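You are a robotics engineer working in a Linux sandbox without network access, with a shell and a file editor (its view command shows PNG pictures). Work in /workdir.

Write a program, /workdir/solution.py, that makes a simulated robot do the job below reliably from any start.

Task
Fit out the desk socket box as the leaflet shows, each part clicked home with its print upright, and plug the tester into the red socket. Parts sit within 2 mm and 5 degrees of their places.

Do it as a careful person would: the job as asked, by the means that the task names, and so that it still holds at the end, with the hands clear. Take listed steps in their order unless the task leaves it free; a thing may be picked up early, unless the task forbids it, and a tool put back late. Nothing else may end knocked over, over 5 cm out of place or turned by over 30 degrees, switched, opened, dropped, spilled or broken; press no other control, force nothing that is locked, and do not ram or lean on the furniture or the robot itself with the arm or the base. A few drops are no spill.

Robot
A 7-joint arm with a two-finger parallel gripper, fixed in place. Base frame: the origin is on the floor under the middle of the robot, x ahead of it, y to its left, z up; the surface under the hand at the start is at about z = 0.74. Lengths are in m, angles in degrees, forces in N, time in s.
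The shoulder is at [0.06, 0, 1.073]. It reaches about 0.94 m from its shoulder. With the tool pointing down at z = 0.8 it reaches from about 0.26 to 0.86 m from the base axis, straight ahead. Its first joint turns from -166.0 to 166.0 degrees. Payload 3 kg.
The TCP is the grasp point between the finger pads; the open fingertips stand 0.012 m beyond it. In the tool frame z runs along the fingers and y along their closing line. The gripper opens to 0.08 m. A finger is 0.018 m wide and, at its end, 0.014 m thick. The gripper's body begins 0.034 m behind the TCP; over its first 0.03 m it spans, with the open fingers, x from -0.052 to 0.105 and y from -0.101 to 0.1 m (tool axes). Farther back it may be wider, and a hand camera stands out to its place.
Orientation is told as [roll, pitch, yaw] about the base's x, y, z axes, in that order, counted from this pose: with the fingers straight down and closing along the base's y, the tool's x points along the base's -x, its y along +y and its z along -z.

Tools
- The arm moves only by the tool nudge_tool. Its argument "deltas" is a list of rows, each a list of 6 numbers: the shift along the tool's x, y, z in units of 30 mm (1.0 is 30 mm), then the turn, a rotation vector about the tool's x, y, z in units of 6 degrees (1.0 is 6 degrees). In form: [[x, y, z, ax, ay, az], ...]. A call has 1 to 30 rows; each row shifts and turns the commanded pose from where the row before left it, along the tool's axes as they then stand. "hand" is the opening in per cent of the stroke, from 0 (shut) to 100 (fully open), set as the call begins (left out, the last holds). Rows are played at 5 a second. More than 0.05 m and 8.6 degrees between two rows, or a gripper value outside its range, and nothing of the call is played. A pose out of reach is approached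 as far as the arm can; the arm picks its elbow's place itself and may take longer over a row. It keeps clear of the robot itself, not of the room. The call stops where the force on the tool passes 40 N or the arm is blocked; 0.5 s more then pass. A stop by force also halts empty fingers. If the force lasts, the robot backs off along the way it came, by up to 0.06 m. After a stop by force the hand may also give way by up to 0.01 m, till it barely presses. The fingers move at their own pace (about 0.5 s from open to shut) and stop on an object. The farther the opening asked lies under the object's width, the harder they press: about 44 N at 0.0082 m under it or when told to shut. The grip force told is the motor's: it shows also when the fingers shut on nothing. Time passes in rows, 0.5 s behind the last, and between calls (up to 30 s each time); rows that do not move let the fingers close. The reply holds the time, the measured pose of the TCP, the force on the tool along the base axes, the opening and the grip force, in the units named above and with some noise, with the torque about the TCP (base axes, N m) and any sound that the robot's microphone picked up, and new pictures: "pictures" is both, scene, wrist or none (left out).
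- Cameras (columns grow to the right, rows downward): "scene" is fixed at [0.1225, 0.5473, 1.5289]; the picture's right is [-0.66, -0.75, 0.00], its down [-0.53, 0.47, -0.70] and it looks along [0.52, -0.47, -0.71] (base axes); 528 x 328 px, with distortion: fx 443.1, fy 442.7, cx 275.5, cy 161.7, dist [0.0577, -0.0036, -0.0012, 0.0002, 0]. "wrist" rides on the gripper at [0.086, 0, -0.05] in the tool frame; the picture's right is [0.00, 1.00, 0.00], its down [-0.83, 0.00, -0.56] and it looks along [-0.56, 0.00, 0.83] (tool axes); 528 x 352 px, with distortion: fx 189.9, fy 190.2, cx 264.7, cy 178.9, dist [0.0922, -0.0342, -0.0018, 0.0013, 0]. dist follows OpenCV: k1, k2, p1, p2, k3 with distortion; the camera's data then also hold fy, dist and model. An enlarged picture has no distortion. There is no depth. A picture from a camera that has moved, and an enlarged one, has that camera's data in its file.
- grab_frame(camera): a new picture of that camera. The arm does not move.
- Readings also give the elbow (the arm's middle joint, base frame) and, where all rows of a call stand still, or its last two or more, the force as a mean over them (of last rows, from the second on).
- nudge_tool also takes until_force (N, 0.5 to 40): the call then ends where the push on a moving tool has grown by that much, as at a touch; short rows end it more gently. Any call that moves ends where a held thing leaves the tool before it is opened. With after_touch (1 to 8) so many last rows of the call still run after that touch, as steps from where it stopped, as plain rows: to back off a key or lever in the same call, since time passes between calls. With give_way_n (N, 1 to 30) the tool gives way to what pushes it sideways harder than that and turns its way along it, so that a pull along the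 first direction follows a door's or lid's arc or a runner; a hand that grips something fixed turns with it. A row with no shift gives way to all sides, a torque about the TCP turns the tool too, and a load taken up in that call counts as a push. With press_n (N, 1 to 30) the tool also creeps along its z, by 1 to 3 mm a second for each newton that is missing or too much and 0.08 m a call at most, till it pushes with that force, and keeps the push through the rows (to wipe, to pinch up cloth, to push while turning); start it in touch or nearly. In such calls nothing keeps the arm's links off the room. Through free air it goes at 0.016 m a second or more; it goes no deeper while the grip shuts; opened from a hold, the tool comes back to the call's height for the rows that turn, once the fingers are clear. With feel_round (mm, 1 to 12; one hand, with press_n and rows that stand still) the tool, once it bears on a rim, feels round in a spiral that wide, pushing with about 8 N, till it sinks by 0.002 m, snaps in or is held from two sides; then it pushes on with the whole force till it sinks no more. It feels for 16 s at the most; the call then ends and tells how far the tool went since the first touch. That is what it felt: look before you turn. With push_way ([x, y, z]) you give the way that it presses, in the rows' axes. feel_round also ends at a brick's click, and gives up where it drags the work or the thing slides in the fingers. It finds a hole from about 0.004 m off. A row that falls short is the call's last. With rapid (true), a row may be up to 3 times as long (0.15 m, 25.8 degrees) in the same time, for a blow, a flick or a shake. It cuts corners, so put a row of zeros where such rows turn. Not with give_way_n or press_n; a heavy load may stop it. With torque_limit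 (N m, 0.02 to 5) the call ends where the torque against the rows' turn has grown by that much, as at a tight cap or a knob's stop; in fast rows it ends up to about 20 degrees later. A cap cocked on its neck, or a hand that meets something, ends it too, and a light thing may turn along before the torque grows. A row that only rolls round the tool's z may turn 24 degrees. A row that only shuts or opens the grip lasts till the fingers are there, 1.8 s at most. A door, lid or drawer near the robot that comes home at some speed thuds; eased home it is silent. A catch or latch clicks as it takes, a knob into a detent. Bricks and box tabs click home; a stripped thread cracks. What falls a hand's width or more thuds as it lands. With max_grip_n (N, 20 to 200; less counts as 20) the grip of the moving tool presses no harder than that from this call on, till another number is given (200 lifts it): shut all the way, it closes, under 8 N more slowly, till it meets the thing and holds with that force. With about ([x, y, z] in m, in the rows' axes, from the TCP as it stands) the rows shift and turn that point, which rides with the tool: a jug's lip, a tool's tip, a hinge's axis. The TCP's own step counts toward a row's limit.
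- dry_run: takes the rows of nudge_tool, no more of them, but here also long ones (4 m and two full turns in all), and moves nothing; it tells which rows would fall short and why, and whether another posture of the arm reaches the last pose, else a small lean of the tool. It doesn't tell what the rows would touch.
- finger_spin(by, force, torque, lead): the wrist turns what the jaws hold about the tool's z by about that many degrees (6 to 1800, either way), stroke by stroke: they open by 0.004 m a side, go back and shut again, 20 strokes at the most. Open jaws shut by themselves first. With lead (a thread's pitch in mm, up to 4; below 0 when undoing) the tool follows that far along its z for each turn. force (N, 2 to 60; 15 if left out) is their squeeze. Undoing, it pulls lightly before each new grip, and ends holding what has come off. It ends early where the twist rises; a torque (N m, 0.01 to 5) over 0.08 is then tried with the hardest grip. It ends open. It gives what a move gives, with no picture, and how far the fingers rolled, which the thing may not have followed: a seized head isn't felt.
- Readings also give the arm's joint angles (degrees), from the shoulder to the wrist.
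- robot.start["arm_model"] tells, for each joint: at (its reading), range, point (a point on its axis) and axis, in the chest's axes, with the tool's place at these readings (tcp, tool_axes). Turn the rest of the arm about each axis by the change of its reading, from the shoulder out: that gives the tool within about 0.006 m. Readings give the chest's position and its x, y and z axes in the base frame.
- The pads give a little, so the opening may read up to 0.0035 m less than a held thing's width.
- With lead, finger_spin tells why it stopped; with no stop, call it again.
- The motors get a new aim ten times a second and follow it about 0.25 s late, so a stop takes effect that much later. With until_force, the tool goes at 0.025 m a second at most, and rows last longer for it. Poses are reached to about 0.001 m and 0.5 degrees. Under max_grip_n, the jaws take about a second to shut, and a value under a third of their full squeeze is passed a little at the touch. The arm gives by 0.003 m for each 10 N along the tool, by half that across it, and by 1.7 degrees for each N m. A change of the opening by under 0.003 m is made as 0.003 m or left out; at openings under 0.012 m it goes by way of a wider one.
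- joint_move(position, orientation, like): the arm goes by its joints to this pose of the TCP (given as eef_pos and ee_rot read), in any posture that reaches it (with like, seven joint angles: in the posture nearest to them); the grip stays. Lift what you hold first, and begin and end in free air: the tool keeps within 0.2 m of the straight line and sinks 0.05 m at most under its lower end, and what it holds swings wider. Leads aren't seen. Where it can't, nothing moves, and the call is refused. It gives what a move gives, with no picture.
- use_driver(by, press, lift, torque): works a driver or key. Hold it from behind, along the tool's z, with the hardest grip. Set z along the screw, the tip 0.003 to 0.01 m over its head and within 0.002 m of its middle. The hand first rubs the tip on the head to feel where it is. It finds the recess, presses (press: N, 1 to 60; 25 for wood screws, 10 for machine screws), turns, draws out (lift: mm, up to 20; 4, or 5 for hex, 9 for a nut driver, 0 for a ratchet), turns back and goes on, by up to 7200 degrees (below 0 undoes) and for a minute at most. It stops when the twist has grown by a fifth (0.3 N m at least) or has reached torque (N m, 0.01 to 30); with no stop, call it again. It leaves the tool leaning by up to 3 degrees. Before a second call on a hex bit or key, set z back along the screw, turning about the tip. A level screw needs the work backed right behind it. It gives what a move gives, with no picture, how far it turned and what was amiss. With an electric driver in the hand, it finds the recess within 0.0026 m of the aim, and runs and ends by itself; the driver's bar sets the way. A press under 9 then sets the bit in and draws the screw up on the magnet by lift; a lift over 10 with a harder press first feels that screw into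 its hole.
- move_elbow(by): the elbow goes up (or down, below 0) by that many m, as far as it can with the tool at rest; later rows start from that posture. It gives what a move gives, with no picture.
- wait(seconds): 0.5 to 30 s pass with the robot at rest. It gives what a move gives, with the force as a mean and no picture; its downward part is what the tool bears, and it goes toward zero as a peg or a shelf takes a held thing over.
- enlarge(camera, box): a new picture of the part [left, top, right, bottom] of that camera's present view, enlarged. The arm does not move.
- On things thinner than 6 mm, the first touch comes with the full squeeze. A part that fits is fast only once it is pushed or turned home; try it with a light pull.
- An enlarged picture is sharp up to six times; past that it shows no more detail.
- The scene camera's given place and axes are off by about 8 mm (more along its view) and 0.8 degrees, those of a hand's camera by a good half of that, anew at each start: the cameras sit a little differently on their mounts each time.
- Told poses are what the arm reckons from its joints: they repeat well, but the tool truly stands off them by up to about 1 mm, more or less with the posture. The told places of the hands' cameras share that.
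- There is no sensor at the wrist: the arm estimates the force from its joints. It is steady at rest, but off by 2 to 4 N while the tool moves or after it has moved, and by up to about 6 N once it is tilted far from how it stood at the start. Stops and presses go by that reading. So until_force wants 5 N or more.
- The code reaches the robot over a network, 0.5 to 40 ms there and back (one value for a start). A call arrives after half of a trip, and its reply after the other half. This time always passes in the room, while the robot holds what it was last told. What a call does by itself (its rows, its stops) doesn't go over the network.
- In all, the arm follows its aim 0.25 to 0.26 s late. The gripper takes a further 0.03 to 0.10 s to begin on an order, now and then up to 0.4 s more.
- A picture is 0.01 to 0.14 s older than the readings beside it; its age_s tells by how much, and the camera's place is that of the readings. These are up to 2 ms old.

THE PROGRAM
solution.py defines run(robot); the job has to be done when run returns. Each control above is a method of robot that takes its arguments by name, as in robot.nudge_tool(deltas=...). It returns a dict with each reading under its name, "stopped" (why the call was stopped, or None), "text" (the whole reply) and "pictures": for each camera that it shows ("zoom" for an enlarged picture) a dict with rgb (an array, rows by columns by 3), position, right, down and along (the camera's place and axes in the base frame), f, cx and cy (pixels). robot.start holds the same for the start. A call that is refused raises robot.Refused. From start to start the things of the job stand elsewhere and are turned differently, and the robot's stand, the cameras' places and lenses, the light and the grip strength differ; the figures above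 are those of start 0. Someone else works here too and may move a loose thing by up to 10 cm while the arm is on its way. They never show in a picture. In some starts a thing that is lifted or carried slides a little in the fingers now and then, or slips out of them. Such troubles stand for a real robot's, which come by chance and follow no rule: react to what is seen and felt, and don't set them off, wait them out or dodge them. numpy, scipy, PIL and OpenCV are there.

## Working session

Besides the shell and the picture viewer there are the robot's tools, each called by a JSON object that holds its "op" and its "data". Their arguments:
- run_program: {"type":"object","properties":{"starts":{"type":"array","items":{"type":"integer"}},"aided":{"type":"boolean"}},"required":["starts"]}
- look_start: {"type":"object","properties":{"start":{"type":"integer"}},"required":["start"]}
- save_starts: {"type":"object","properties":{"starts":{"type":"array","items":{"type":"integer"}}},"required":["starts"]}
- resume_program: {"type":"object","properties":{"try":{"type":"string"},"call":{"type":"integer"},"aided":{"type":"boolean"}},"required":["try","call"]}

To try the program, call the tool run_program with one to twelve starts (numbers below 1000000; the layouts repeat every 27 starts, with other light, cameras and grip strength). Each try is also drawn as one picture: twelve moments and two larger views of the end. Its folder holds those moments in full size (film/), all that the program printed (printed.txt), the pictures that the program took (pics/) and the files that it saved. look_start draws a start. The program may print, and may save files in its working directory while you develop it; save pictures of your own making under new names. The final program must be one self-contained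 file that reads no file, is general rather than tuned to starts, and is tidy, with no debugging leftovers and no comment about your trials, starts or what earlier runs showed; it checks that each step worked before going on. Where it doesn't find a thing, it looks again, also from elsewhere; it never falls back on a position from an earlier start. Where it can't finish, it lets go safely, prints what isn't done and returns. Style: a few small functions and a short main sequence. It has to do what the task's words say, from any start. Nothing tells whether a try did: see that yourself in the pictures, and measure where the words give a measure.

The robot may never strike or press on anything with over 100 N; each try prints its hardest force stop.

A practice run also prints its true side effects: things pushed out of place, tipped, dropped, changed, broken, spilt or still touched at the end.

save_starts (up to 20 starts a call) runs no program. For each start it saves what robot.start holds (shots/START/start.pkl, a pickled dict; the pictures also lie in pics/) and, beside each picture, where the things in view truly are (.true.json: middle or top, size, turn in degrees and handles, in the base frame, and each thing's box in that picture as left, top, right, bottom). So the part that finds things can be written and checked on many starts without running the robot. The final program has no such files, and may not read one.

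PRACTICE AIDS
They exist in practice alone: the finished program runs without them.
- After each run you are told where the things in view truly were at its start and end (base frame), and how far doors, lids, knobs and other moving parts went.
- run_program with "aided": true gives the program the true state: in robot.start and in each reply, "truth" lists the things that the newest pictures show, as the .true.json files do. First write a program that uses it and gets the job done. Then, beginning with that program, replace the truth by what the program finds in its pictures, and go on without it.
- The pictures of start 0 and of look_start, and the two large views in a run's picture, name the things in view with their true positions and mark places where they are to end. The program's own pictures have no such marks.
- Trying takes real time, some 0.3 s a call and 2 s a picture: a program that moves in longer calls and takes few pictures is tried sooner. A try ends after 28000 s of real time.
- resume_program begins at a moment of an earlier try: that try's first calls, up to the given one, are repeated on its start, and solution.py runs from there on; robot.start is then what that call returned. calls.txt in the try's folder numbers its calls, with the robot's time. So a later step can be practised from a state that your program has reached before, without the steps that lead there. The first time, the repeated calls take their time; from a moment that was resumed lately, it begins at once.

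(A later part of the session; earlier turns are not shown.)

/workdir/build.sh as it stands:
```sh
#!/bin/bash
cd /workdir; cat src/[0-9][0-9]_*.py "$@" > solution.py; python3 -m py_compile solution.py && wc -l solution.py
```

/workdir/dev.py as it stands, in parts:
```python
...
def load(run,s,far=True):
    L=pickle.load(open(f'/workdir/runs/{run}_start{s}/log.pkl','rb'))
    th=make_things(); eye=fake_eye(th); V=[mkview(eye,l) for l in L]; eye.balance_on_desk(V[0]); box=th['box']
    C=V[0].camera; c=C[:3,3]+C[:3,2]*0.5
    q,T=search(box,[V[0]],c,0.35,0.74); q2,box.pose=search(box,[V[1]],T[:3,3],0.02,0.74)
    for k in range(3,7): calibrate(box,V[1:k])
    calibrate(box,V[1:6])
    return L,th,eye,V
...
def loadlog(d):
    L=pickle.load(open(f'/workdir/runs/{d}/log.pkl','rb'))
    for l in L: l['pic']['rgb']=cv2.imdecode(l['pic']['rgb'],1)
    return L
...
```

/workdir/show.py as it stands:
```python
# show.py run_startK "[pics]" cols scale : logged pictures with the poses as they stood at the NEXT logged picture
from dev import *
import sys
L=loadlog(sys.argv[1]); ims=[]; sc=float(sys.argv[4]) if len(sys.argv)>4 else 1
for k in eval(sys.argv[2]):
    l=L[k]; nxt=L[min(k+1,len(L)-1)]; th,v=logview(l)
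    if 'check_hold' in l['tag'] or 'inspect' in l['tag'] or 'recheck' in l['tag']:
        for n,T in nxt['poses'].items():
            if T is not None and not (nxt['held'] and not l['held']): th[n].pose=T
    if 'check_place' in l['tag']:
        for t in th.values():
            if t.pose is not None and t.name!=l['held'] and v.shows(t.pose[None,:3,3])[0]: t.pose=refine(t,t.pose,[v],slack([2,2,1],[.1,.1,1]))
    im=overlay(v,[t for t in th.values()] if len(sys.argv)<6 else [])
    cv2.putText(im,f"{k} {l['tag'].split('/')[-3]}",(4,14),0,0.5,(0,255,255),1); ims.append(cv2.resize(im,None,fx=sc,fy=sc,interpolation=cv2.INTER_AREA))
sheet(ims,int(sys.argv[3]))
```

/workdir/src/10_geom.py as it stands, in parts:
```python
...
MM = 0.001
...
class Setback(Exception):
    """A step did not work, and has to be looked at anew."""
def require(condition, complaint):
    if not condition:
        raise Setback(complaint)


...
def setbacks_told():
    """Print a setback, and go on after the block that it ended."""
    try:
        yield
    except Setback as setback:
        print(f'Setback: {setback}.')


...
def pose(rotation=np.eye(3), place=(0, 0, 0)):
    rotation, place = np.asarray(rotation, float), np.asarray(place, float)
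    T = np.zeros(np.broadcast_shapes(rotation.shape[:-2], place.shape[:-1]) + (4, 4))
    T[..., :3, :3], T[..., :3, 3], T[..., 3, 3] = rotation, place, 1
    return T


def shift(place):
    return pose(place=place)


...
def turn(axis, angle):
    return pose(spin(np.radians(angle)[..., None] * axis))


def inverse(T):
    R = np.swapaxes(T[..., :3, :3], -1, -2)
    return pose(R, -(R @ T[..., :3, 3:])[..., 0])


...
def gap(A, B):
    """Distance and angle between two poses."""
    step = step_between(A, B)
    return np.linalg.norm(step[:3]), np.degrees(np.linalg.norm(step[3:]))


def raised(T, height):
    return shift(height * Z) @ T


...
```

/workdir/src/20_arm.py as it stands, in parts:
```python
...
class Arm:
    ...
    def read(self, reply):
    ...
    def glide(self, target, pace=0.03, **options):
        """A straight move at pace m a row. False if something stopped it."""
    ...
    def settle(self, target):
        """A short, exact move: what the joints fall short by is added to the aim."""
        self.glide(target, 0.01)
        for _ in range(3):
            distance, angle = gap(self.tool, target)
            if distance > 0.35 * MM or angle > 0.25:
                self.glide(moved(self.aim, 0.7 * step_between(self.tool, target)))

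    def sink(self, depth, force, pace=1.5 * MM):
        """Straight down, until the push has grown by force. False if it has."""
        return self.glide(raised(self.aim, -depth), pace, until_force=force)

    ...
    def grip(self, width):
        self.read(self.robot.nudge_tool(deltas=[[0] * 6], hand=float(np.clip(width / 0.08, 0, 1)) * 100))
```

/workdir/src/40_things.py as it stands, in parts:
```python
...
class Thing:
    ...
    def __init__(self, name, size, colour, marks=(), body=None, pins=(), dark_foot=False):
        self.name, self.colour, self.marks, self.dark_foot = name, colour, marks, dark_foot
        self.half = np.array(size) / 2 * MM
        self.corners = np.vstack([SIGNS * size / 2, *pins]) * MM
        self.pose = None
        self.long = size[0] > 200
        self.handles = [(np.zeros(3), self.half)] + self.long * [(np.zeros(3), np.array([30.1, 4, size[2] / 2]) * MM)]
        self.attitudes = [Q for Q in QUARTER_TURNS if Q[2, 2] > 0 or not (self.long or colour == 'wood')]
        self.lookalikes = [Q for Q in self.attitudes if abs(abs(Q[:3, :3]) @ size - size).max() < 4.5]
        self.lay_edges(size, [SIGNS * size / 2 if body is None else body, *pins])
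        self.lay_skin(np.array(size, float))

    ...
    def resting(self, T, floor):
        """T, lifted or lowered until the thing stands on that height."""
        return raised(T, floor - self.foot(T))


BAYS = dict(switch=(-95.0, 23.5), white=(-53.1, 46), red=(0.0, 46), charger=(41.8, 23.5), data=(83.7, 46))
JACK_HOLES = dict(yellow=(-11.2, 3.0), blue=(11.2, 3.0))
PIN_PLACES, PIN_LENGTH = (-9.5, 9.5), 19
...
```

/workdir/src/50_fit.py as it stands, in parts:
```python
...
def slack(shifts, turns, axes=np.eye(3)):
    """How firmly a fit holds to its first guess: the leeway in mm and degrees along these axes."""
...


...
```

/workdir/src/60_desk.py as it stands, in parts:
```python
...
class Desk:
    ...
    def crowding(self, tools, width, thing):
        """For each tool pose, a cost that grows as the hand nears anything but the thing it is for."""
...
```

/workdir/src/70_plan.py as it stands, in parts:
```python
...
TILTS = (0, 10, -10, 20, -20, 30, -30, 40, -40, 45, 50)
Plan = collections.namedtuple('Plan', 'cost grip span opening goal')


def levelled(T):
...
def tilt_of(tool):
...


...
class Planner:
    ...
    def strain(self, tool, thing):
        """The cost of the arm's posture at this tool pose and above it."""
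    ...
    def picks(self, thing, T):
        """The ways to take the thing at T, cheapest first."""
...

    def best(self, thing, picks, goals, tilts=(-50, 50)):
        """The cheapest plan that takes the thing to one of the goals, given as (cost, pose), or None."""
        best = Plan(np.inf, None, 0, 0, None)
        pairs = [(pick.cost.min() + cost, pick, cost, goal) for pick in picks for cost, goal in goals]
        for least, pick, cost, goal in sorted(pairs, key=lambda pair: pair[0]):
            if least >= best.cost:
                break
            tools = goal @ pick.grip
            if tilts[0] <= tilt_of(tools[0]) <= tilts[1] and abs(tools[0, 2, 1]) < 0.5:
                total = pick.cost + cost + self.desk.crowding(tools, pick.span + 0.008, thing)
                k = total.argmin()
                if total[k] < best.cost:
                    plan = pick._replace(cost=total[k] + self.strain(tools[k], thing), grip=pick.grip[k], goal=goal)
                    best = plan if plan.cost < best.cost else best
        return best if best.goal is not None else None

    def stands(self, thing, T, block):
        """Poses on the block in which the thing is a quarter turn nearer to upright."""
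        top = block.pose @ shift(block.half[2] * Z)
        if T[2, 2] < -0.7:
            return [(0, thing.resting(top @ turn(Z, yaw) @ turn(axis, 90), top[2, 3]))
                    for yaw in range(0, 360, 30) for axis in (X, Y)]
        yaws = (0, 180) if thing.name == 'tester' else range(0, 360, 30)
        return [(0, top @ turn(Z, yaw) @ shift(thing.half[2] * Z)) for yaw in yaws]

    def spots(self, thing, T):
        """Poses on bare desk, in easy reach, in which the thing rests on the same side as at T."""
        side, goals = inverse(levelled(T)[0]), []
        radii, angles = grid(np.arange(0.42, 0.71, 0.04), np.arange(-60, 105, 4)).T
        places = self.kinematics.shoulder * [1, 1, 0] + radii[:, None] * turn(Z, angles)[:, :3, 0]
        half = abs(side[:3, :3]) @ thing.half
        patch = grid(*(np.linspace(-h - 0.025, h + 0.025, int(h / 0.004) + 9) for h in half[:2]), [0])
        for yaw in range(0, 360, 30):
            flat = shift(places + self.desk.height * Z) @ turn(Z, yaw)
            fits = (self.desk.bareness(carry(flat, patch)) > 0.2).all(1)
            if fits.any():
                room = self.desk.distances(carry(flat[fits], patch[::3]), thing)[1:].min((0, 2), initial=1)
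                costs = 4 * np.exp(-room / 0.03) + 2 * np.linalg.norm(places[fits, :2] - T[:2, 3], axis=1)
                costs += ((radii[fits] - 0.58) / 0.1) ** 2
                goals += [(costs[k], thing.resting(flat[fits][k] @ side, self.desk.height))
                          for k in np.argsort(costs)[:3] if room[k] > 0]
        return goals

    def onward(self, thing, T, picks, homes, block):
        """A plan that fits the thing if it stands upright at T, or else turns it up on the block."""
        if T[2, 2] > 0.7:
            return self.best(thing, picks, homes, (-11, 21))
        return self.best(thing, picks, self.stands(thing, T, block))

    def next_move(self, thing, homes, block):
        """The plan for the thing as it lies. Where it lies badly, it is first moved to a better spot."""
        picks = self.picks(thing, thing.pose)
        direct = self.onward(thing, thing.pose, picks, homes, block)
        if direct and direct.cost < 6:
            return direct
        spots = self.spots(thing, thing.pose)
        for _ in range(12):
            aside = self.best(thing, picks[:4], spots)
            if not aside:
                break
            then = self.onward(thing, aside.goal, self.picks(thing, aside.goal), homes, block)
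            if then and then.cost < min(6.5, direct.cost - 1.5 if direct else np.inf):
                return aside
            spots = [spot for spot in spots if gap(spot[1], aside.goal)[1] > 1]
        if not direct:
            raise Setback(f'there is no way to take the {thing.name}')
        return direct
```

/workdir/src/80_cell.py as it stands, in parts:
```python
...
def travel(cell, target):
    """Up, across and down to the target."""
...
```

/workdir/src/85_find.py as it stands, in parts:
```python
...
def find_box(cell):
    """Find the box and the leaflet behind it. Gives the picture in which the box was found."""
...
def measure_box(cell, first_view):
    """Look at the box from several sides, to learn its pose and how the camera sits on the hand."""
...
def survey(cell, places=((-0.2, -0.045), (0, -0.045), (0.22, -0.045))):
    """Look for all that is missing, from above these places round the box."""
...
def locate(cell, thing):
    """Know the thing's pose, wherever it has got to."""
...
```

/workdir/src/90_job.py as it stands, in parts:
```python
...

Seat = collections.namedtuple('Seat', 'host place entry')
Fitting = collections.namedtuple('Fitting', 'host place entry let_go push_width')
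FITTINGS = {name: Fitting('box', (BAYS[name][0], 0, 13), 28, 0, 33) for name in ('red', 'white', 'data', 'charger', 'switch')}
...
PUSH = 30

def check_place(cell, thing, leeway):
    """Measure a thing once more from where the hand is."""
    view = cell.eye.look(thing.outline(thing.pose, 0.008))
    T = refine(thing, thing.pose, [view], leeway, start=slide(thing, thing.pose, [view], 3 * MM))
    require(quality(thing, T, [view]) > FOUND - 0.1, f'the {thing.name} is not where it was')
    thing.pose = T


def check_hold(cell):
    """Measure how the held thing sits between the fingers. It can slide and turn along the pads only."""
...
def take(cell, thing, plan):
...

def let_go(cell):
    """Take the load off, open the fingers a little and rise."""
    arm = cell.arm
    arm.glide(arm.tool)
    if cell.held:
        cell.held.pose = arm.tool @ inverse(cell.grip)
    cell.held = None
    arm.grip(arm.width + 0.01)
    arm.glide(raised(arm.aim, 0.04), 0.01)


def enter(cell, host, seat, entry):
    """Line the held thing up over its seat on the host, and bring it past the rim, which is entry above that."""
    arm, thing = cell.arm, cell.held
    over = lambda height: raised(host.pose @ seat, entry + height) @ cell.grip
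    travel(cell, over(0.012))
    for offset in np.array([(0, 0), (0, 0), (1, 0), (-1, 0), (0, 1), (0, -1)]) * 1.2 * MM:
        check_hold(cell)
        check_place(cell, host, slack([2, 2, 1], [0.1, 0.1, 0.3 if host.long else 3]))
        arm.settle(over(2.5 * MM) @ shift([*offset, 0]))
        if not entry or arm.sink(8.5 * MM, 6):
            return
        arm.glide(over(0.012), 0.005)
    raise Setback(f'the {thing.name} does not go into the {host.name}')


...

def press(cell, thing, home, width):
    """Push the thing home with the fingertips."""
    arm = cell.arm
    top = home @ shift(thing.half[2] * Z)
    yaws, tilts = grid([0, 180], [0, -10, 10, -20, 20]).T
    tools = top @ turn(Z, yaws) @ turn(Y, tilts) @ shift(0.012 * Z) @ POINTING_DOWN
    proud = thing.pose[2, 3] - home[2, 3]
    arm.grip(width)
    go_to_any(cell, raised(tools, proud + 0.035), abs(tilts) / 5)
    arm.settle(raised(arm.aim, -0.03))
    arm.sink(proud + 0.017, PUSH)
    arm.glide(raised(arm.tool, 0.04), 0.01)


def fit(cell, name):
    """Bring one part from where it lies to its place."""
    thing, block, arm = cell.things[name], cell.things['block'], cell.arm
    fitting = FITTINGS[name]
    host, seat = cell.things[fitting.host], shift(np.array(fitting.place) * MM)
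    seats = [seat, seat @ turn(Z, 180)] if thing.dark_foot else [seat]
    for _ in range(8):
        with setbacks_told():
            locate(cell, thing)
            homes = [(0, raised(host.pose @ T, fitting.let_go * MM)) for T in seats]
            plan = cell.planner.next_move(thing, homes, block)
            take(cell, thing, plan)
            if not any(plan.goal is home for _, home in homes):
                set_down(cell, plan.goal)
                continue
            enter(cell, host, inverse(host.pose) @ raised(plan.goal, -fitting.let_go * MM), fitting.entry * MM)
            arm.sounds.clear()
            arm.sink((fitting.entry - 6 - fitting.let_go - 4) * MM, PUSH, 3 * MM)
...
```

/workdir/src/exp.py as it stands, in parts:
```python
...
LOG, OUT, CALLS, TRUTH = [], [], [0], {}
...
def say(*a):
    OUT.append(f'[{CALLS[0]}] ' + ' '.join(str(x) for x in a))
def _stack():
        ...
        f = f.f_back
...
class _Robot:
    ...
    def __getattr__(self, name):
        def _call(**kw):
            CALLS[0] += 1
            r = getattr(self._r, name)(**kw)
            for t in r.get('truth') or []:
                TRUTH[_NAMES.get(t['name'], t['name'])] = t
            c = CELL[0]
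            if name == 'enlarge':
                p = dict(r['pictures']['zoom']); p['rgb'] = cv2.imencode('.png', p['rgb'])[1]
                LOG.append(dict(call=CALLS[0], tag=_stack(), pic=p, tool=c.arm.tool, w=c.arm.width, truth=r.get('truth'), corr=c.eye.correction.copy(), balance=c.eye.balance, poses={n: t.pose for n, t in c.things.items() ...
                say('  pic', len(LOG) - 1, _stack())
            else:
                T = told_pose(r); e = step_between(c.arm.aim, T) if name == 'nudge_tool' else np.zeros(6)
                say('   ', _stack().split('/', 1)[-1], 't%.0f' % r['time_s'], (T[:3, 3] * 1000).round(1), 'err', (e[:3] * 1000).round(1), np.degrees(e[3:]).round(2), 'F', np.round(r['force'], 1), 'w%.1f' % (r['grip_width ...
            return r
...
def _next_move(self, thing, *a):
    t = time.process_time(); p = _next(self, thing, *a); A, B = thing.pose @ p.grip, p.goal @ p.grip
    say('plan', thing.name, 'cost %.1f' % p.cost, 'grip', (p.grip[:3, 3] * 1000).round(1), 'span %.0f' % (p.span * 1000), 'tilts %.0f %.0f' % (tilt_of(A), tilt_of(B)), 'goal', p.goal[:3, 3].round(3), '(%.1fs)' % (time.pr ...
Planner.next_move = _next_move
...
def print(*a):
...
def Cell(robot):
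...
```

View /workdir/tmp/m.png

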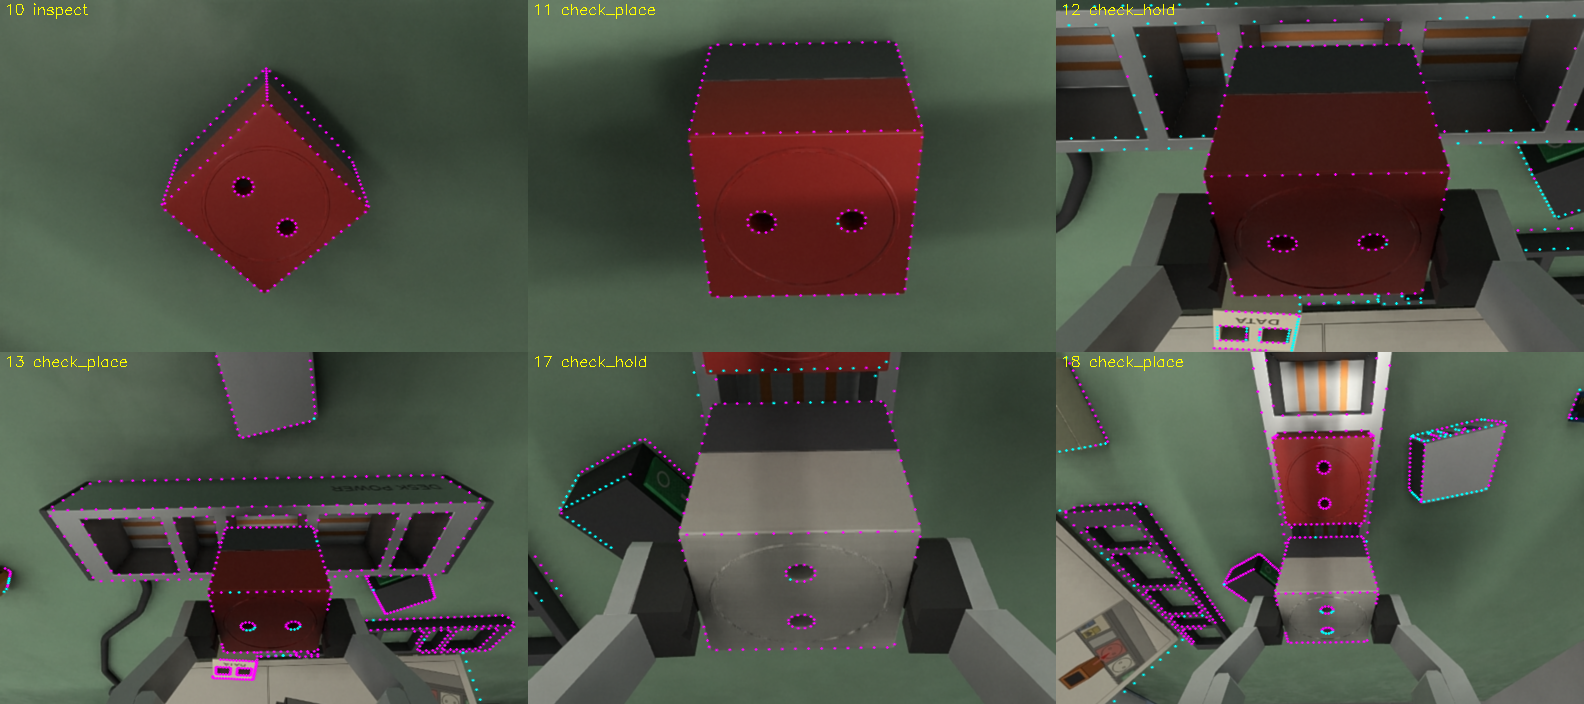

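```bash
cd /workdir && python3 - <<'E'
s=open('src/70_plan.py').read()
s=s.replace("""Plan = collections.namedtuple('Plan', 'cost grip span opening goal')
""","""Plan = collections.namedtuple('Plan', 'cost grip span opening goal')
Goal = collections.namedtuple('Goal', 'pose cost host entry', defaults=(0, None, 0))
""")
old=s[s.index("    def best(self"):s.index("    def spots(self")]
new='''    def best(self, thing, picks, goals, tilts=(-50, 50)):
        """The cheapest plan that takes the thing to one of the goals, or None."""
        best = Plan(np.inf, None, 0, 0, None)
        for pick, goal in sorted(itertools.product(picks, goals), key=lambda pair: pair[0].cost.min() + pair[1].cost):
            if pick.cost.min() + goal.cost >= best.cost:
                break
            tools = goal.pose @ pick.grip
            if tilts[0] - 1 <= tilt_of(tools[0]) <= tilts[1] + 1 and abs(tools[0, 2, 1]) < 0.5:
                total = pick.cost + goal.cost + self.desk.crowding(tools, pick.span + 0.008, thing)
                k = total.argmin()
                if total[k] < best.cost:
                    plan = pick._replace(cost=total[k] + self.strain(tools[k], thing), grip=pick.grip[k], goal=goal)
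                    best = plan if plan.cost < best.cost else best
        return best if best.goal else None

    def stands(self, thing, T, block):
        """Goals on the block at which the thing is a quarter turn nearer to upright. Pins go into its holes."""
        top = block.pose @ shift(block.half[2] * Z)
        if T[2, 2] < -0.7:
            return [Goal(thing.resting(top @ turn(Z, yaw) @ turn(axis, 90), top[2, 3]), 0, block)
                    for yaw in range(0, 360, 30) for axis in (X, Y)]
        return [Goal(top @ turn(Z, yaw) @ shift(thing.half[2] * Z), 0, block, thing.pins)
                for yaw in range(0, 360, 180 if thing.pins else 30)]

'''
s=s.replace(old,new)
s=s.replace('"""Poses on bare desk, in easy reach, in which','"""Goals on bare desk, in easy reach, at which')
s=s.replace("goals += [(costs[k], thing.resting(flat[fits][k] @ side, self.desk.height))","goals += [Goal(thing.resting(flat[fits][k] @ side, self.desk.height), costs[k])")
s=s.replace("homes, (-11, 21))","homes, (-10, 20))")
s=s.replace("then = self.onward(thing, aside.goal, self.picks(thing, aside.goal), homes, block)","then = self.onward(thing, aside.goal.pose, self.picks(thing, aside.goal.pose), homes, block)")
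s=s.replace("if gap(spot[1], aside.goal)[1] > 1]","if gap(spot.pose, aside.goal.pose)[1] > 1]")
open('src/70_plan.py','w').write(s)
s=open('src/40_things.py').read()
s=s.replace("""        self.pose = None
""","""        self.pose, self.pins = None, PIN_LENGTH * MM if pins else 0
""")
open('src/40_things.py','w').write(s)
s=open('src/90_job.py').read()
s=s.replace("Seat = collections.namedtuple('Seat', 'host place entry')\n","")
old=s[s.index("def enter("):s.index("def press(")]
new='''def line_up(cell, goal):
    """Bring the held thing over its goal by eye, and past the rim if there is one. Gives the way left to go."""
    arm, host = cell.arm, goal.host
    seat = inverse(host.pose) @ goal.pose if host else goal.pose

    def over(height):
        return raised(host.pose @ seat if host else seat, goal.entry + height) @ cell.grip

    travel(cell, over(0.012))
    for offset in np.array([(0, 0), (0, 0), (1, 0), (-1, 0), (0, 1), (0, -1)]) * 1.2 * MM:
        check_hold(cell)
        if host:
            check_place(cell, host, slack([2, 2, 1], [0.1, 0.1, 0.3 if host.long else 3]))
        arm.settle(shift([*offset, 0]) @ over(2.5 * MM))
        if not goal.entry or arm.sink(8.5 * MM, 6):
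            return arm.tool[2, 3] - over(-goal.entry)[2, 3]
        arm.glide(over(0.012), 0.005)
    raise Setback(f'the {cell.held.name} does not go into the {host.name}')


def set_down(cell, goal):
    cell.arm.sink(line_up(cell, goal) + 3 * MM, 5)
    let_go(cell)


'''
s=s.replace(old,new)
old=s[s.index("            homes = ["):s.index("            let_go(cell)\n            if not arm.sounds")]
new='''            homes = [Goal(raised(host.pose @ T, fitting.let_go * MM), 0, host, (fitting.entry - fitting.let_go) * MM) for T in seats]
            plan = cell.planner.next_move(thing, homes, block)
            take(cell, thing, plan)
            if plan.goal.host is not host:
                set_down(cell, plan.goal)
                continue
            arm.sounds.clear()
            arm.sink(line_up(cell, plan.goal) + (0 if fitting.let_go else 10 * MM), PUSH)
'''
s=s.replace(old,new)
open('src/90_job.py','w').write(s)
s=open('src/exp.py').read()
s=s.replace("p.goal @ p.grip","p.goal.pose @ p.grip").replace("p.goal[:3, 3]","p.goal.pose[:3, 3]")
s=s.replace("""_stack().split('/', 1)[-1]""","_stack().replace('fit/', '').replace('/glide', '')").replace("say('  pic', len(LOG) - 1, _stack())","say('  pic', len(LOG) - 1, _stack().split('/')[-3])")
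s=s.replace("OUT.append(f'[{CALLS[0]}] ' + ' '.join(str(x) for x in a))","OUT.append(__import__('re').sub(r' +', ' ', f'[{CALLS[0]}] ' + ' '.join(str(x) for x in a)).replace('[ ', '[').replace(' ]', ']'))")
s=s.replace("r['stopped'] or '')","(r['stopped'] or '')[:60])")
open('src/exp.py','w').write(s)
E
./build.sh src/exp.py; cp runs/011_start0/state_charger.pkl resume.pkl; grep "==== fit" runs/011_start0/trace.txt; sed -n 112,116p runs/011_start0/calls.txt | cut -c1-150
```

```text
1474 solution.py
[17] ==== fit red
[43] ==== fit white
[72] ==== fit data
[115] ==== fit charger
112 137.0 s nudge_tool
113 137.7 s nudge_tool
114 138.4 s nudge_tool
115 139.9 s nudge_tool
116 143.5 s joint_move
```

{"op": "resume_program", "data": {"try": "011_start0", "call": 115, "aided": true}}

```text
start 0: the program ran to its end; ended at 451 s after 252 calls; force stops 0; side effects: none; picture: runs/012_start0/film.png
truly, at the start (base frame, m): white socket module middle [0.642, 0.388, 0.761], turned 168.0 degrees; red socket module middle [0.472, 0.25, 0.761], turned 83.0 degrees; switch module middle [0.74, 0.266, 0.751], turned 31.0 degrees; charger module middle [0.578, 0.148, 0.751], turned 102.0 degrees; data module middle [0.836, 0.106, 0.761], turned -99.0 degrees; yellow network jack middle [0.548, -0.067, 0.747], turned 144.0 degrees; blue network jack middle [0.488, 0.111, 0.747], turned -164.0 degrees; socket box bezel middle [0.844, 0.3, 0.746], turned 92.0 degrees; socket tester middle [0.731, -0.123, 0.757], turned -131.0 degrees
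truly, at the end (base frame, m): white socket module middle [0.665, 0.198, 0.773], turned -90.0 degrees; red socket module middle [0.665, 0.145, 0.773], turned -90.0 degrees; switch module middle [0.665, 0.24, 0.774], turned -90.0 degrees; charger module middle [0.665, 0.103, 0.773], turned -90.0 degrees; data module middle [0.665, 0.061, 0.773], turned -90.0 degrees; yellow network jack middle [0.668, 0.073, 0.791], turned -90.0 degrees; blue network jack middle [0.603, 0.114, 0.748], turned 107.0 degrees; socket box bezel middle [0.844, 0.3, 0.746], turned 92.0 degrees; socket tester middle [0.731, -0.123, 0.757], turned -131.0 degrees
[367] Setback: the arm was stopped: the held thing left the tool; the commanded pose is now the measured one.
Traceback (most recent call last):
  File "solution.py", line 1467, in run
    _run(_Robot(robot, START[0]))
    ~~~~^^^^^^^^^^^^^^^^^^^^^^^^^
  File "solution.py", line 1367, in run
    fit(cell, name)
    ~~~^^^^^^^^^^^^
  File "solution.py", line 1444, in fit
    return _fit(cell, name)
  File "solution.py", line 1357, in fit
    raise Setback('held')
<run_path>.Setback: held
```

```bash
cd /workdir && sed -n '/==== fit yellow/,$p' runs/012_start0/trace.txt | grep -v -E " pic |settle|find_loose \(" | cut -c1-170 | head -90
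```

```text
[287] ==== fit yellow
[288] locate/inspect/go_to_any/travel/swing t362 [552.9 -78.2 869.6] err [0. 0. 0.] [0. 0. 0.] F [0.9 -2.8 0.1] w33.0 
[290] inspect yellow: d[-0.8 -0.3 0.8] tilt 90.0/90 yaw 160.3/144.0 z 0.747 q0.87 (0.4s)
[290] plan yellow jack cost 4.7 grip [-14.8 0. 11.4] span 17 tilts 40 -50 goal [0.574 -0.165 0.782] (0.9s)
[291] take/grip t364 [553.2 -78.6 869.4] err [0. -0.2 -0.] [-0.17 -0.1 -0.1] F [0.6 -1.9 0.6] w33.0 
[292] take/travel/swing t368 [556.8 -73.9 839.7] err [0. 0. 0.] [0. 0. 0.] F [0.3 0.9 -2.4] w33.0 
[293] take/travel t369 [556.9 -73.8 812.1] err [0.4 0.2 -0.4] [0.05 -0.09 0.14] F [0.5 0. -0.2] w33.0 
[294] check_place yellow: d[-0.2 -0.3 0.7] tilt 90.0/90 yaw 87.1/144.0 z 0.747 q0.82 (0.1s)
[299] take/sink t375 [556.1 -73.3 762.9] err [-0.5 0.5 0.1] [0.02 0.09 0.09] F [-1.6 -1.2 0.7] w33.0 
[300] take/grip t376 [556. -73.3 762.8] err [-0.6 0.5 0.] [0.02 0.09 0.09] F [-1.3 -1.3 0.8] w15.5 
[301] take t377 [556.2 -73.2 792.9] err [-0.4 0.6 0.1] [0.02 0.09 0.09] F [0.9 -0.5 -0.7] w15.5 
[302] set_down/line_up/travel t378 [555.8 -73.9 847.5] err [-0.8 -0.1 0.8] [-0.04 0.14 0.15] F [1.2 0.7 0.7] w16.3 
[303] set_down/line_up/travel/swing t383 [573.7 -179.5 867.4] err [0. 0. 0.] [0. 0. 0.] F [-1.8 -1.6 -0.7] w15.5 
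[304] set_down/line_up/travel t384 [573.8 -179.8 803.7] err [0.1 0.2 -0.3] [-0.03 0.26 0.03] F [-0.2 -3. 0.5] w15.5 
[305] check_hold yellow: d[-1.3 -1. 0.4] tilt 0.5/0 yaw 90.0/-90.0 z 0.794 grip [-14.9 -1. 9.3] q0.74 (0.2s)
[306] check_place block:[573.3 -166. 754.2] q0.86 (0.0s)
[310] set_down/sink t388 [574.2 -180.7 791.5] err [0.2 0.5 3.6] [-0.01 -0.08 0.04] F [-0.6 0. 1.2] w15.5 stopped in row 4: the force on the tool changed by as much a
[311] set_down/let_go t388 [574.2 -180.7 791.5] err [0. 0. 0.] [0. 0. 0.] F [-0.6 -0.1 0.9] w15.5 
[312] set_down/let_go/grip t389 [574.3 -180.7 791.5] err [0.1 0. 0.] [0. 0. 0.] F [-0.7 0. 0.9] w25.5 
[313] set_down/let_go t391 [574.2 -181. 831.3] err [0. -0.3 -0.2] [0. 0. 0.] F [0.7 -2.3 -1.6] w25.5 
[314] locate/inspect/go_to_any/travel t392 [574. -180.6 867.] err [-0.2 0.1 -0.4] [-0. 0.06 -0.02] F [0. -1.9 -2.1] w25.5 
[315] locate/inspect/go_to_any/travel/swing t393 [565.4 -150.7 903.6] err [0. 0. 0.] [0. 0. 0.] F [-0.4 -2.2 -0.6] w25.5 
[317] inspect yellow: d[-0.8 0.9 0.9] tilt 0.2/0 yaw -90.3/-90.0 z 0.781 q0.73 (0.4s)
[317] plan yellow jack cost 1.2 grip [1.8 0. 18.2] span 17 tilts 0 -0 goal [0.667 0.073 0.791] (0.6s)
[318] take/grip t395 [565.4 -150.9 903.6] err [-0.1 -0.1 -0.] [0. 0. -0.1] F [-0.4 -2.3 -0.6] w34.5 
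[319] take/travel/swing t396 [573.2 -166. 850.5] err [0. 0. 0.] [0. 0. 0.] F [1.2 -2.1 0.] w34.5 
[320] check_place yellow: d[-0.8 0.8 1.3] tilt 0.3/0 yaw -90.1/-90.0 z 0.781 q0.78 (0.1s)
[325] take/sink t402 [572.5 -165.9 800.9] err [0.1 0.2 0.3] [-0.08 -0.26 0.] F [-0.8 -2.4 0.9] w34.5 
[326] take/grip t403 [572.5 -165.9 801.] err [0.1 0.2 0.4] [-0.08 -0.26 0.] F [-0.9 -2.2 0.9] w15.5 
[327] take t404 [572.3 -165.9 831.2] err [-0.1 0.2 0.6] [-0.08 -0.26 0.] F [2.1 -2. 0.3] w15.5 
[328] line_up/travel t405 [571.8 -166. 858.4] err [-0.6 0.1 0.1] [-0.08 -0.16 0.] F [-0.8 -0.6 0.] w15.5 
[329] line_up/travel/swing t406 [668. 71.7 858.5] err [0. 0. 0.] [0. 0. 0.] F [-2.1 -3. 0.7] w15.5 
[330] line_up/travel t407 [667.6 71.5 840.3] err [0.2 -0. 0.5] [-0.05 0.04 0.05] F [-0.8 -0.7 0.6] w15.5 
[331] check_hold yellow: d[-1.6 1.6 0.5] tilt 0.7/0 yaw -90.1/-90.0 z 0.821 grip [2.3 1.3 18.8] q0.76 (0.1s)
[332] check_place data: d[-1.1 1.3 0.4] tilt 0.1/0 yaw -90.2/-90.0 z 0.773 q0.85 (0.1s)
[337] line_up/sink t412 [668.2 71. 822.7] err [-0.1 0.4 0.5] [0.16 -0.18 -0.05] F [-0.9 0.5 0.] w15.5 
[338] sink t414 [668.4 71.4 811.3] err [0.1 0.8 1.8] [0.16 -0.18 -0.05] F [-3.2 -1.7 1.8] w15.5 
[339] let_go t415 [668.4 71.4 811.4] err [0. 0. 0.1] [-0. -0. 0.] F [-2.3 -1.6 -0.8] w15.5 
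[340] let_go/grip t416 [668.4 71.4 811.4] err [0. 0. 0.1] [-0. -0. 0.] F [-2.2 -1.7 -1.4] w25.5 
[341] let_go t417 [668.2 71.1 851.6] err [-0.2 -0.3 0.3] [-0. -0. 0.] F [-0.6 0.6 -1.9] w25.5 
[342] press/grip t418 [668.2 71.1 851.6] err [-0.2 -0.3 0.3] [-0. -0. 0.] F [-0.6 0.6 -1.8] w0.0 
[343] press/go_to_any/travel/swing t419 [666.8 73.2 855.2] err [0. 0. 0.] [0. 0. 0.] F [-0.8 0.2 -0.1] w0.0 
[348] press/sink t426 [667.3 74.1 818.4] err [0.2 0.5 23.7] [0.06 0.13 0.02] F [-1.9 -1.4 4.3] w0.0 snap stopped in row 16: the force on the tool changed by as much 
[349] press t428 [667.1 73.9 857.4] err [-0.2 -0.2 -1.] [-0. -0.1 -0.] F [0.3 -0.2 -1.2] w0.0 
[349] ==== fit blue
[350] locate/inspect/go_to_any/travel/swing t430 [476.6 102.2 868.4] err [0. 0. 0.] [0. 0. 0.] F [0.7 -3.3 0.] w0.0 
[353] locate/inspect/go_to_any/travel/swing t433 [499. 108.4 868.9] err [0. 0. 0.] [0. 0. 0.] F [-0.3 -0.2 -2.4] w0.0 
[354] inspect blue: d[-1.7 1. 0.7] tilt 90.0/90 yaw 99.8/-164.0 z 0.747 q0.87 (0.6s)
[354] plan blue jack cost 3.0 grip [-10.2 0. 11.4] span 17 tilts 40 -50 goal [0.573 -0.166 0.782] (0.9s)
[355] take/grip t435 [499. 108.6 868.9] err [-0.1 -0.1 -0.] [0. 0. 0.] F [-0.3 -0.2 -2.4] w35.0 
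[356] take/travel/swing t439 [497.4 115.1 839.2] err [0. 0. 0.] [0. 0. 0.] F [0.7 3.3 -0.5] w35.0 
[357] take/travel t440 [497.6 115.3 808.5] err [0.3 0.2 0.5] [0.13 0.04 0.06] F [2.9 1.3 -0.3] w35.0 
[358] check_place blue: d[-0.4 1.4 0.2] tilt 90.0/90 yaw 78.6/-164.0 z 0.747 q0.82 (0.1s)
[363] take/sink t446 [498.7 115.1 757.7] err [-0.2 -0.6 -0.] [0.12 -0. -0.01] F [1.9 1.3 -1.8] w35.0 
[364] take/grip t447 [498.6 115.1 757.7] err [-0.3 -0.6 -0.] [0.12 -0. -0.01] F [1.8 1.3 -1.7] w15.5 
[365] take t448 [498.8 115.2 787.7] err [-0.1 -0.5 -0.] [0.12 -0. -0.01] F [1. 3.1 -3.6] w15.5 
[366] set_down/line_up/travel t449 [498.7 115.1 842.1] err [-0.2 -0.6 0.] [0.04 -0.02 0.06] F [2.1 1.6 -0.9] w15.5 
[367] set_down/line_up/travel/swing t451 [535.6 26. 845.] err [0. 0. 0.] [0. 0. 0.] F [-0.9 -0.7 -1.4] w0.0 the held thing left the tool; the commanded pose is now the 
[367] PRINT Setback: the arm was stopped: the held thing left the tool; the commanded pose is now the measured one.
[367] Traceback (most recent call last):
 File "solution.py", line 1467, in run
 _run(_Robot(robot, START[0]))
 ~~~~^^^^^^^^^^^^^^^^^^^^^^^^^
 File "solution.py", line 1367, in run
 fit(cell, name)
 ~~~^^^^^^^^^^^^
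 File "solution.py", line 1444, in fit
 return _fit(cell, name)
 File "solution.py", line 1357, in fit
 raise Setback('held')
<run_path>.Setback: held

[367] real 183 cpu 15
```

```bash
cd /workdir && python3 - <<'E'
s=open('src/90_job.py').read()
old=s[s.index("Fitting = coll"):s.index("def check_place")]
new='''Seat = collections.namedtuple('Seat', 'host place entry')
SEATS = {name: Seat('box', (BAYS[name][0], 0, 13), 28) for name in ('red', 'white', 'data', 'charger', 'switch')}
SEATS.update({name: Seat('data', (*hole, 18), 18.2) for name, hole in JACK_HOLES.items()})
SEATS.update(bezel=Seat('box', (0, 0, 26), 14), tester=Seat('red', (0, 0, 39), PIN_LENGTH))
PUSH = 30


'''
s=s.replace(old,new)
s=s[:s.index("def press(")]+'''def recover(cell):
    if cell.held and cell.arm.width < 5 * MM:
        cell.held.pose, cell.held = None, None
    require(not cell.held, 'held')
    cell.arm.grip(cell.arm.width + 0.01)


def fit(cell, name):
    """Bring one part from where it lies to its place."""
    thing, block, arm, seat = cell.things[name], cell.things['block'], cell.arm, SEATS[name]
    host, home = cell.things[seat.host], shift(np.array(seat.place) * MM)
    for _ in range(8):
        with setbacks_told():
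            locate(cell, thing)
            homes = [Goal(host.pose @ home @ turn(Z, yaw), 0, host, seat.entry * MM) for yaw in (0, 180)[:1 + thing.dark_foot]]
            plan = cell.planner.next_move(thing, homes, block)
            take(cell, thing, plan)
            if plan.goal.host is not host:
                set_down(cell, plan.goal)
                continue
            arm.sounds.clear()
            arm.sink(line_up(cell, plan.goal) + 10 * MM, PUSH)
            let_go(cell)
            thing.pose = host.pose @ home
            cell.fixed.append(thing)
            return
        recover(cell)
    raise Setback(f'the {thing.name} is not fitted')


def run(robot):
    cell = Cell(robot)
    measure_box(cell, find_box(cell))
    survey(cell)
    for name in SEATS:
        fit(cell, name)
'''
open('src/90_job.py','w').write(s)
import pickle,numpy as np
r=pickle.load(open('runs/012_start0/state_blue.pkl','rb')); r['poses']['yellow'][2,3]+=0.01225; pickle.dump(r,open('resume.pkl','wb'))
E
./build.sh src/exp.py; sed -n 347,351p runs/012_start0/calls.txt; wc -l runs/012_start0/calls.txt
```

```text
1461 solution.py
347 422.2 s nudge_tool
348 425.9 s nudge_tool
349 427.5 s nudge_tool
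350 429.5 s joint_move
351 429.5 s enlarge
367 runs/012_start0/calls.txt
```

{"op": "resume_program", "data": {"try": "012_start0", "call": 349, "aided": true}}

```text
start 0: the program ran to its end; ended at 599 s after 160 calls; force stops 0; side effects: none; picture: runs/013_start0/film.png
truly, at the start (base frame, m): white socket module middle [0.642, 0.388, 0.761], turned 168.0 degrees; red socket module middle [0.472, 0.25, 0.761], turned 83.0 degrees; switch module middle [0.74, 0.266, 0.751], turned 31.0 degrees; charger module middle [0.578, 0.148, 0.751], turned 102.0 degrees; data module middle [0.836, 0.106, 0.761], turned -99.0 degrees; yellow network jack middle [0.548, -0.067, 0.747], turned 144.0 degrees; blue network jack middle [0.488, 0.111, 0.747], turned -164.0 degrees; socket box bezel middle [0.844, 0.3, 0.746], turned 92.0 degrees; socket tester middle [0.731, -0.123, 0.757], turned -131.0 degrees
truly, at the end (base frame, m): white socket module middle [0.665, 0.198, 0.773], turned -90.0 degrees; red socket module middle [0.665, 0.145, 0.773], turned -90.0 degrees; switch module middle [0.665, 0.24, 0.774], turned -90.0 degrees; charger module middle [0.665, 0.103, 0.773], turned -90.0 degrees; data module middle [0.665, 0.061, 0.773], turned -90.0 degrees; socket box bezel middle [0.851, 0.304, 0.746], turned 93.0 degrees; leaflet middle [0.994, 0.194, 0.873], turned -89.0 degrees
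[413] Setback: the fingers met something on the way to the bezel.
[427] Setback: the fingers met something on the way to the bezel.
[441] Setback: the fingers met something on the way to the bezel.
[455] Setback: the fingers met something on the way to the bezel.
[469] Setback: the fingers met something on the way to the bezel.
[483] Setback: the fingers met something on the way to the bezel.
[494] Setback: the fingers met something on the way to the bezel.
[508] Setback: the fingers met something on the way to the bezel.
last):
  File "solution.py", line 1454, in run
    _run(_Robot(robot, START[0]))
    ~~~~^^^^^^^^^^^^^^^^^^^^^^^^^
  File "solution.py", line 1354, in run
    fit(cell, name)
    ~~~^^^^^^^^^^^^
  File "solution.py", line 1431, in fit
    return _fit(cell, name)
  File "solution.py", line 1346, in fit
    raise Setback(f'the {thing.name} is not fitted')
<run_path>.Setback: the bezel is not fitted
```

```bash
cd /workdir && grep -v -E "settle|find_loose \(" runs/013_start0/trace.txt | sed -n '/==== fit bezel/,$p' | cut -c1-170 | head -32;  grep -E "plan|check|snap" runs/013_start0/trace.txt | grep -v pic| head -12 | cut -c1-150; python3 - <<'E'
from dev import *
L=loadlog('013_start0'); ks=[k for k,l in enumerate(L) if 398<l['call']<428]; print(ks)
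import subprocess; subprocess.run(['python3','show.py','013_start0',str(ks[:6]),'3'])
E
```

```text
[401] ==== fit bezel
[402] locate/inspect/go_to_any/travel/swing t488 [805.5 232.6 952.8] err [0. 0. 0.] [0. 0. 0.] F [-0.6 -2.3 0.6] w25.5 
[403] pic 11 recheck
[404] pic 12 inspect
[404] inspect bezel: d[-0.9 0.2 -1.1] tilt 0.0/0 yaw 91.8/92.0 z 0.746 q0.95 (0.3s)
[404] plan bezel cost 3.5 grip [0. -1. 12.] span 60 tilts -20 -20 goal [0.477 0.403 0.745] (1.8s)
[405] take/grip t491 [805.3 232.2 952.6] err [0. 0.2 -0.4] [-0.09 0.05 0.2] F [-1.3 -3.4 0.8] w78.8 
[406] take/travel/swing t493 [844.3 300.6 838.2] err [0. 0. 0.] [0. 0. 0.] F [-2. -3.1 0.4] w78.8 
[407] take/travel t494 [844. 300.5 806.5] err [-0.1 0.3 -0.4] [0.1 -0.14 -0.] F [1.7 -4.4 0.1] w78.8 
[408] pic 13 check_place
[408] check_place bezel: d[-0.3 -0. 0.4] tilt 0.2/0 yaw 91.9/92.0 z 0.746 q0.85 (0.1s)
[413] take/sink t500 [845.3 300. 766.2] err [0.5 0.5 8.] [0.08 -0.08 -0.09] F [1.3 -2. 1.6] w78.8 stopped in row 11: the force on the tool changed by as much 
[413] PRINT Setback: the fingers met something on the way to the bezel.
[414] recover/grip t501 [845.3 300. 766.3] err [0. 0. 0.1] [-0.09 -0. -0.03] F [1.3 -1.9 1.3] w78.8 
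[415] locate/inspect/go_to_any/travel t502 [844.9 299.6 838.8] err [-0.4 -0.4 -0.] [-0.09 -0. -0.03] F [0.8 -1.7 -1.6] w78.8 
[416] locate/inspect/go_to_any/travel/swing t503 [771.6 324.9 954.5] err [0. 0. 0.] [0. 0. 0.] F [0.3 -3.5 -2.1] w78.8 
[417] pic 14 recheck
[418] pic 15 inspect
[418] inspect bezel: d[-0.8 1.1 -0.4] tilt 0.3/0 yaw 92.0/92.0 z 0.746 q0.91 (0.3s)
[418] plan bezel cost 3.4 grip [0. -1. 12.] span 60 tilts -20 -20 goal [0.477 0.403 0.745] (1.8s)
[419] take/grip t506 [771.8 324.8 954.5] err [-0.2 -0.4 0.] [0.22 0.03 0.15] F [0.2 -3.7 -1.7] w78.8 
[420] take/travel/swing t507 [845. 300.5 839.] err [0. 0. 0.] [0. 0. 0.] F [-0.3 0.8 0.1] w78.8 
[421] take/travel t508 [845.2 300.9 807.2] err [0. -0.2 -0.4] [0.14 0.14 -0.23] F [0.4 -2.5 -0.5] w78.8 
[422] pic 16 check_place
[422] check_place bezel: d[-0.4 1. 0.1] tilt 0.3/0 yaw 92.0/92.0 z 0.746 q0.86 (0.1s)
[427] take/sink t514 [846.8 301.2 765.7] err [1.4 0.2 7.7] [0.51 -0.14 0.05] F [-0.2 -3. 0.] w78.8 stopped in row 11: the force on the tool changed by as much 
[427] PRINT Setback: the fingers met something on the way to the bezel.
[428] recover/grip t515 [845.9 300.5 765.7] err [-0.9 -0.7 0.] [-0.48 0.39 0.03] F [-1.5 -2.2 0.8] w78.8 
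[429] locate/inspect/go_to_any/travel t516 [845.1 301.4 838.5] err [-1.7 0.2 -0.7] [-0.48 0.39 0.03] F [-0.9 -2.4 0.8] w78.8 
[430] locate/inspect/go_to_any/travel/swing t518 [773. 326. 953.9] err [0. 0. 0.] [0. 0. 0.] F [-0.3 -2.4 0.4] w78.8 
[431] pic 17 recheck
[432] pic 18 inspect
[354] plan blue jack cost 3.0 grip [-10.2 0. 11.4] span 17 tilts 40 -50 goal [0.573 -0.166 0.782] (0.8s)
[358] check_place blue: d[-0.8 1.3 0.] tilt 90.0/90 yaw 39.2/-164.0 z 0.747 q0.82 (0.1s)
[369] check_hold blue: d[-1.2 -1. 0.4] tilt 0.6/1 yaw 89.6/-90.0 z 0.794 grip [-9.8 -0.7 10.] q0.79 (0.0s)
[370] check_place block:[573.6 -165. 753.8] q0.86 (0.0s)
[382] plan blue jack cost 1.2 grip [1.8 0. 18.2] span 17 tilts 0 -0 goal [0.667 0.051 0.791] (0.6s)
[385] check_place blue: d[-0.8 1.3 1.3] tilt 0.6/0 yaw -89.4/-89.0 z 0.781 q0.78 (0.1s)
[394] check_hold blue: d[-1.6 0.5 0.5] tilt 1.0/1 yaw -90.2/-90.0 z 0.821 grip [1.8 1.1 18.9] q0.73 (0.2s)
[395] check_place data: d[-1. 1.3 0.3] tilt 0.1/0 yaw -90.2/-90.0 z 0.773 q0.77 (0.1s)
[398] sink t483 [668. 49.1 810.] err [0. -0.1 9.5] [-0.24 -0.32 0.07] F [-8.1 -1.9 20.2] w15.5 snap 
[404] plan bezel cost 3.5 grip [0. -1. 12.] span 60 tilts -20 -20 goal [0.477 0.403 0.745] (1.8s)
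[408] check_place bezel: d[-0.3 -0. 0.4] tilt 0.2/0 yaw 91.9/92.0 z 0.746 q0.85 (0.1s)
[418] plan bezel cost 3.4 grip [0. -1. 12.] span 60 tilts -20 -20 goal [0.477 0.403 0.745] (1.8s)
[11, 12, 13, 14, 15, 16]
```

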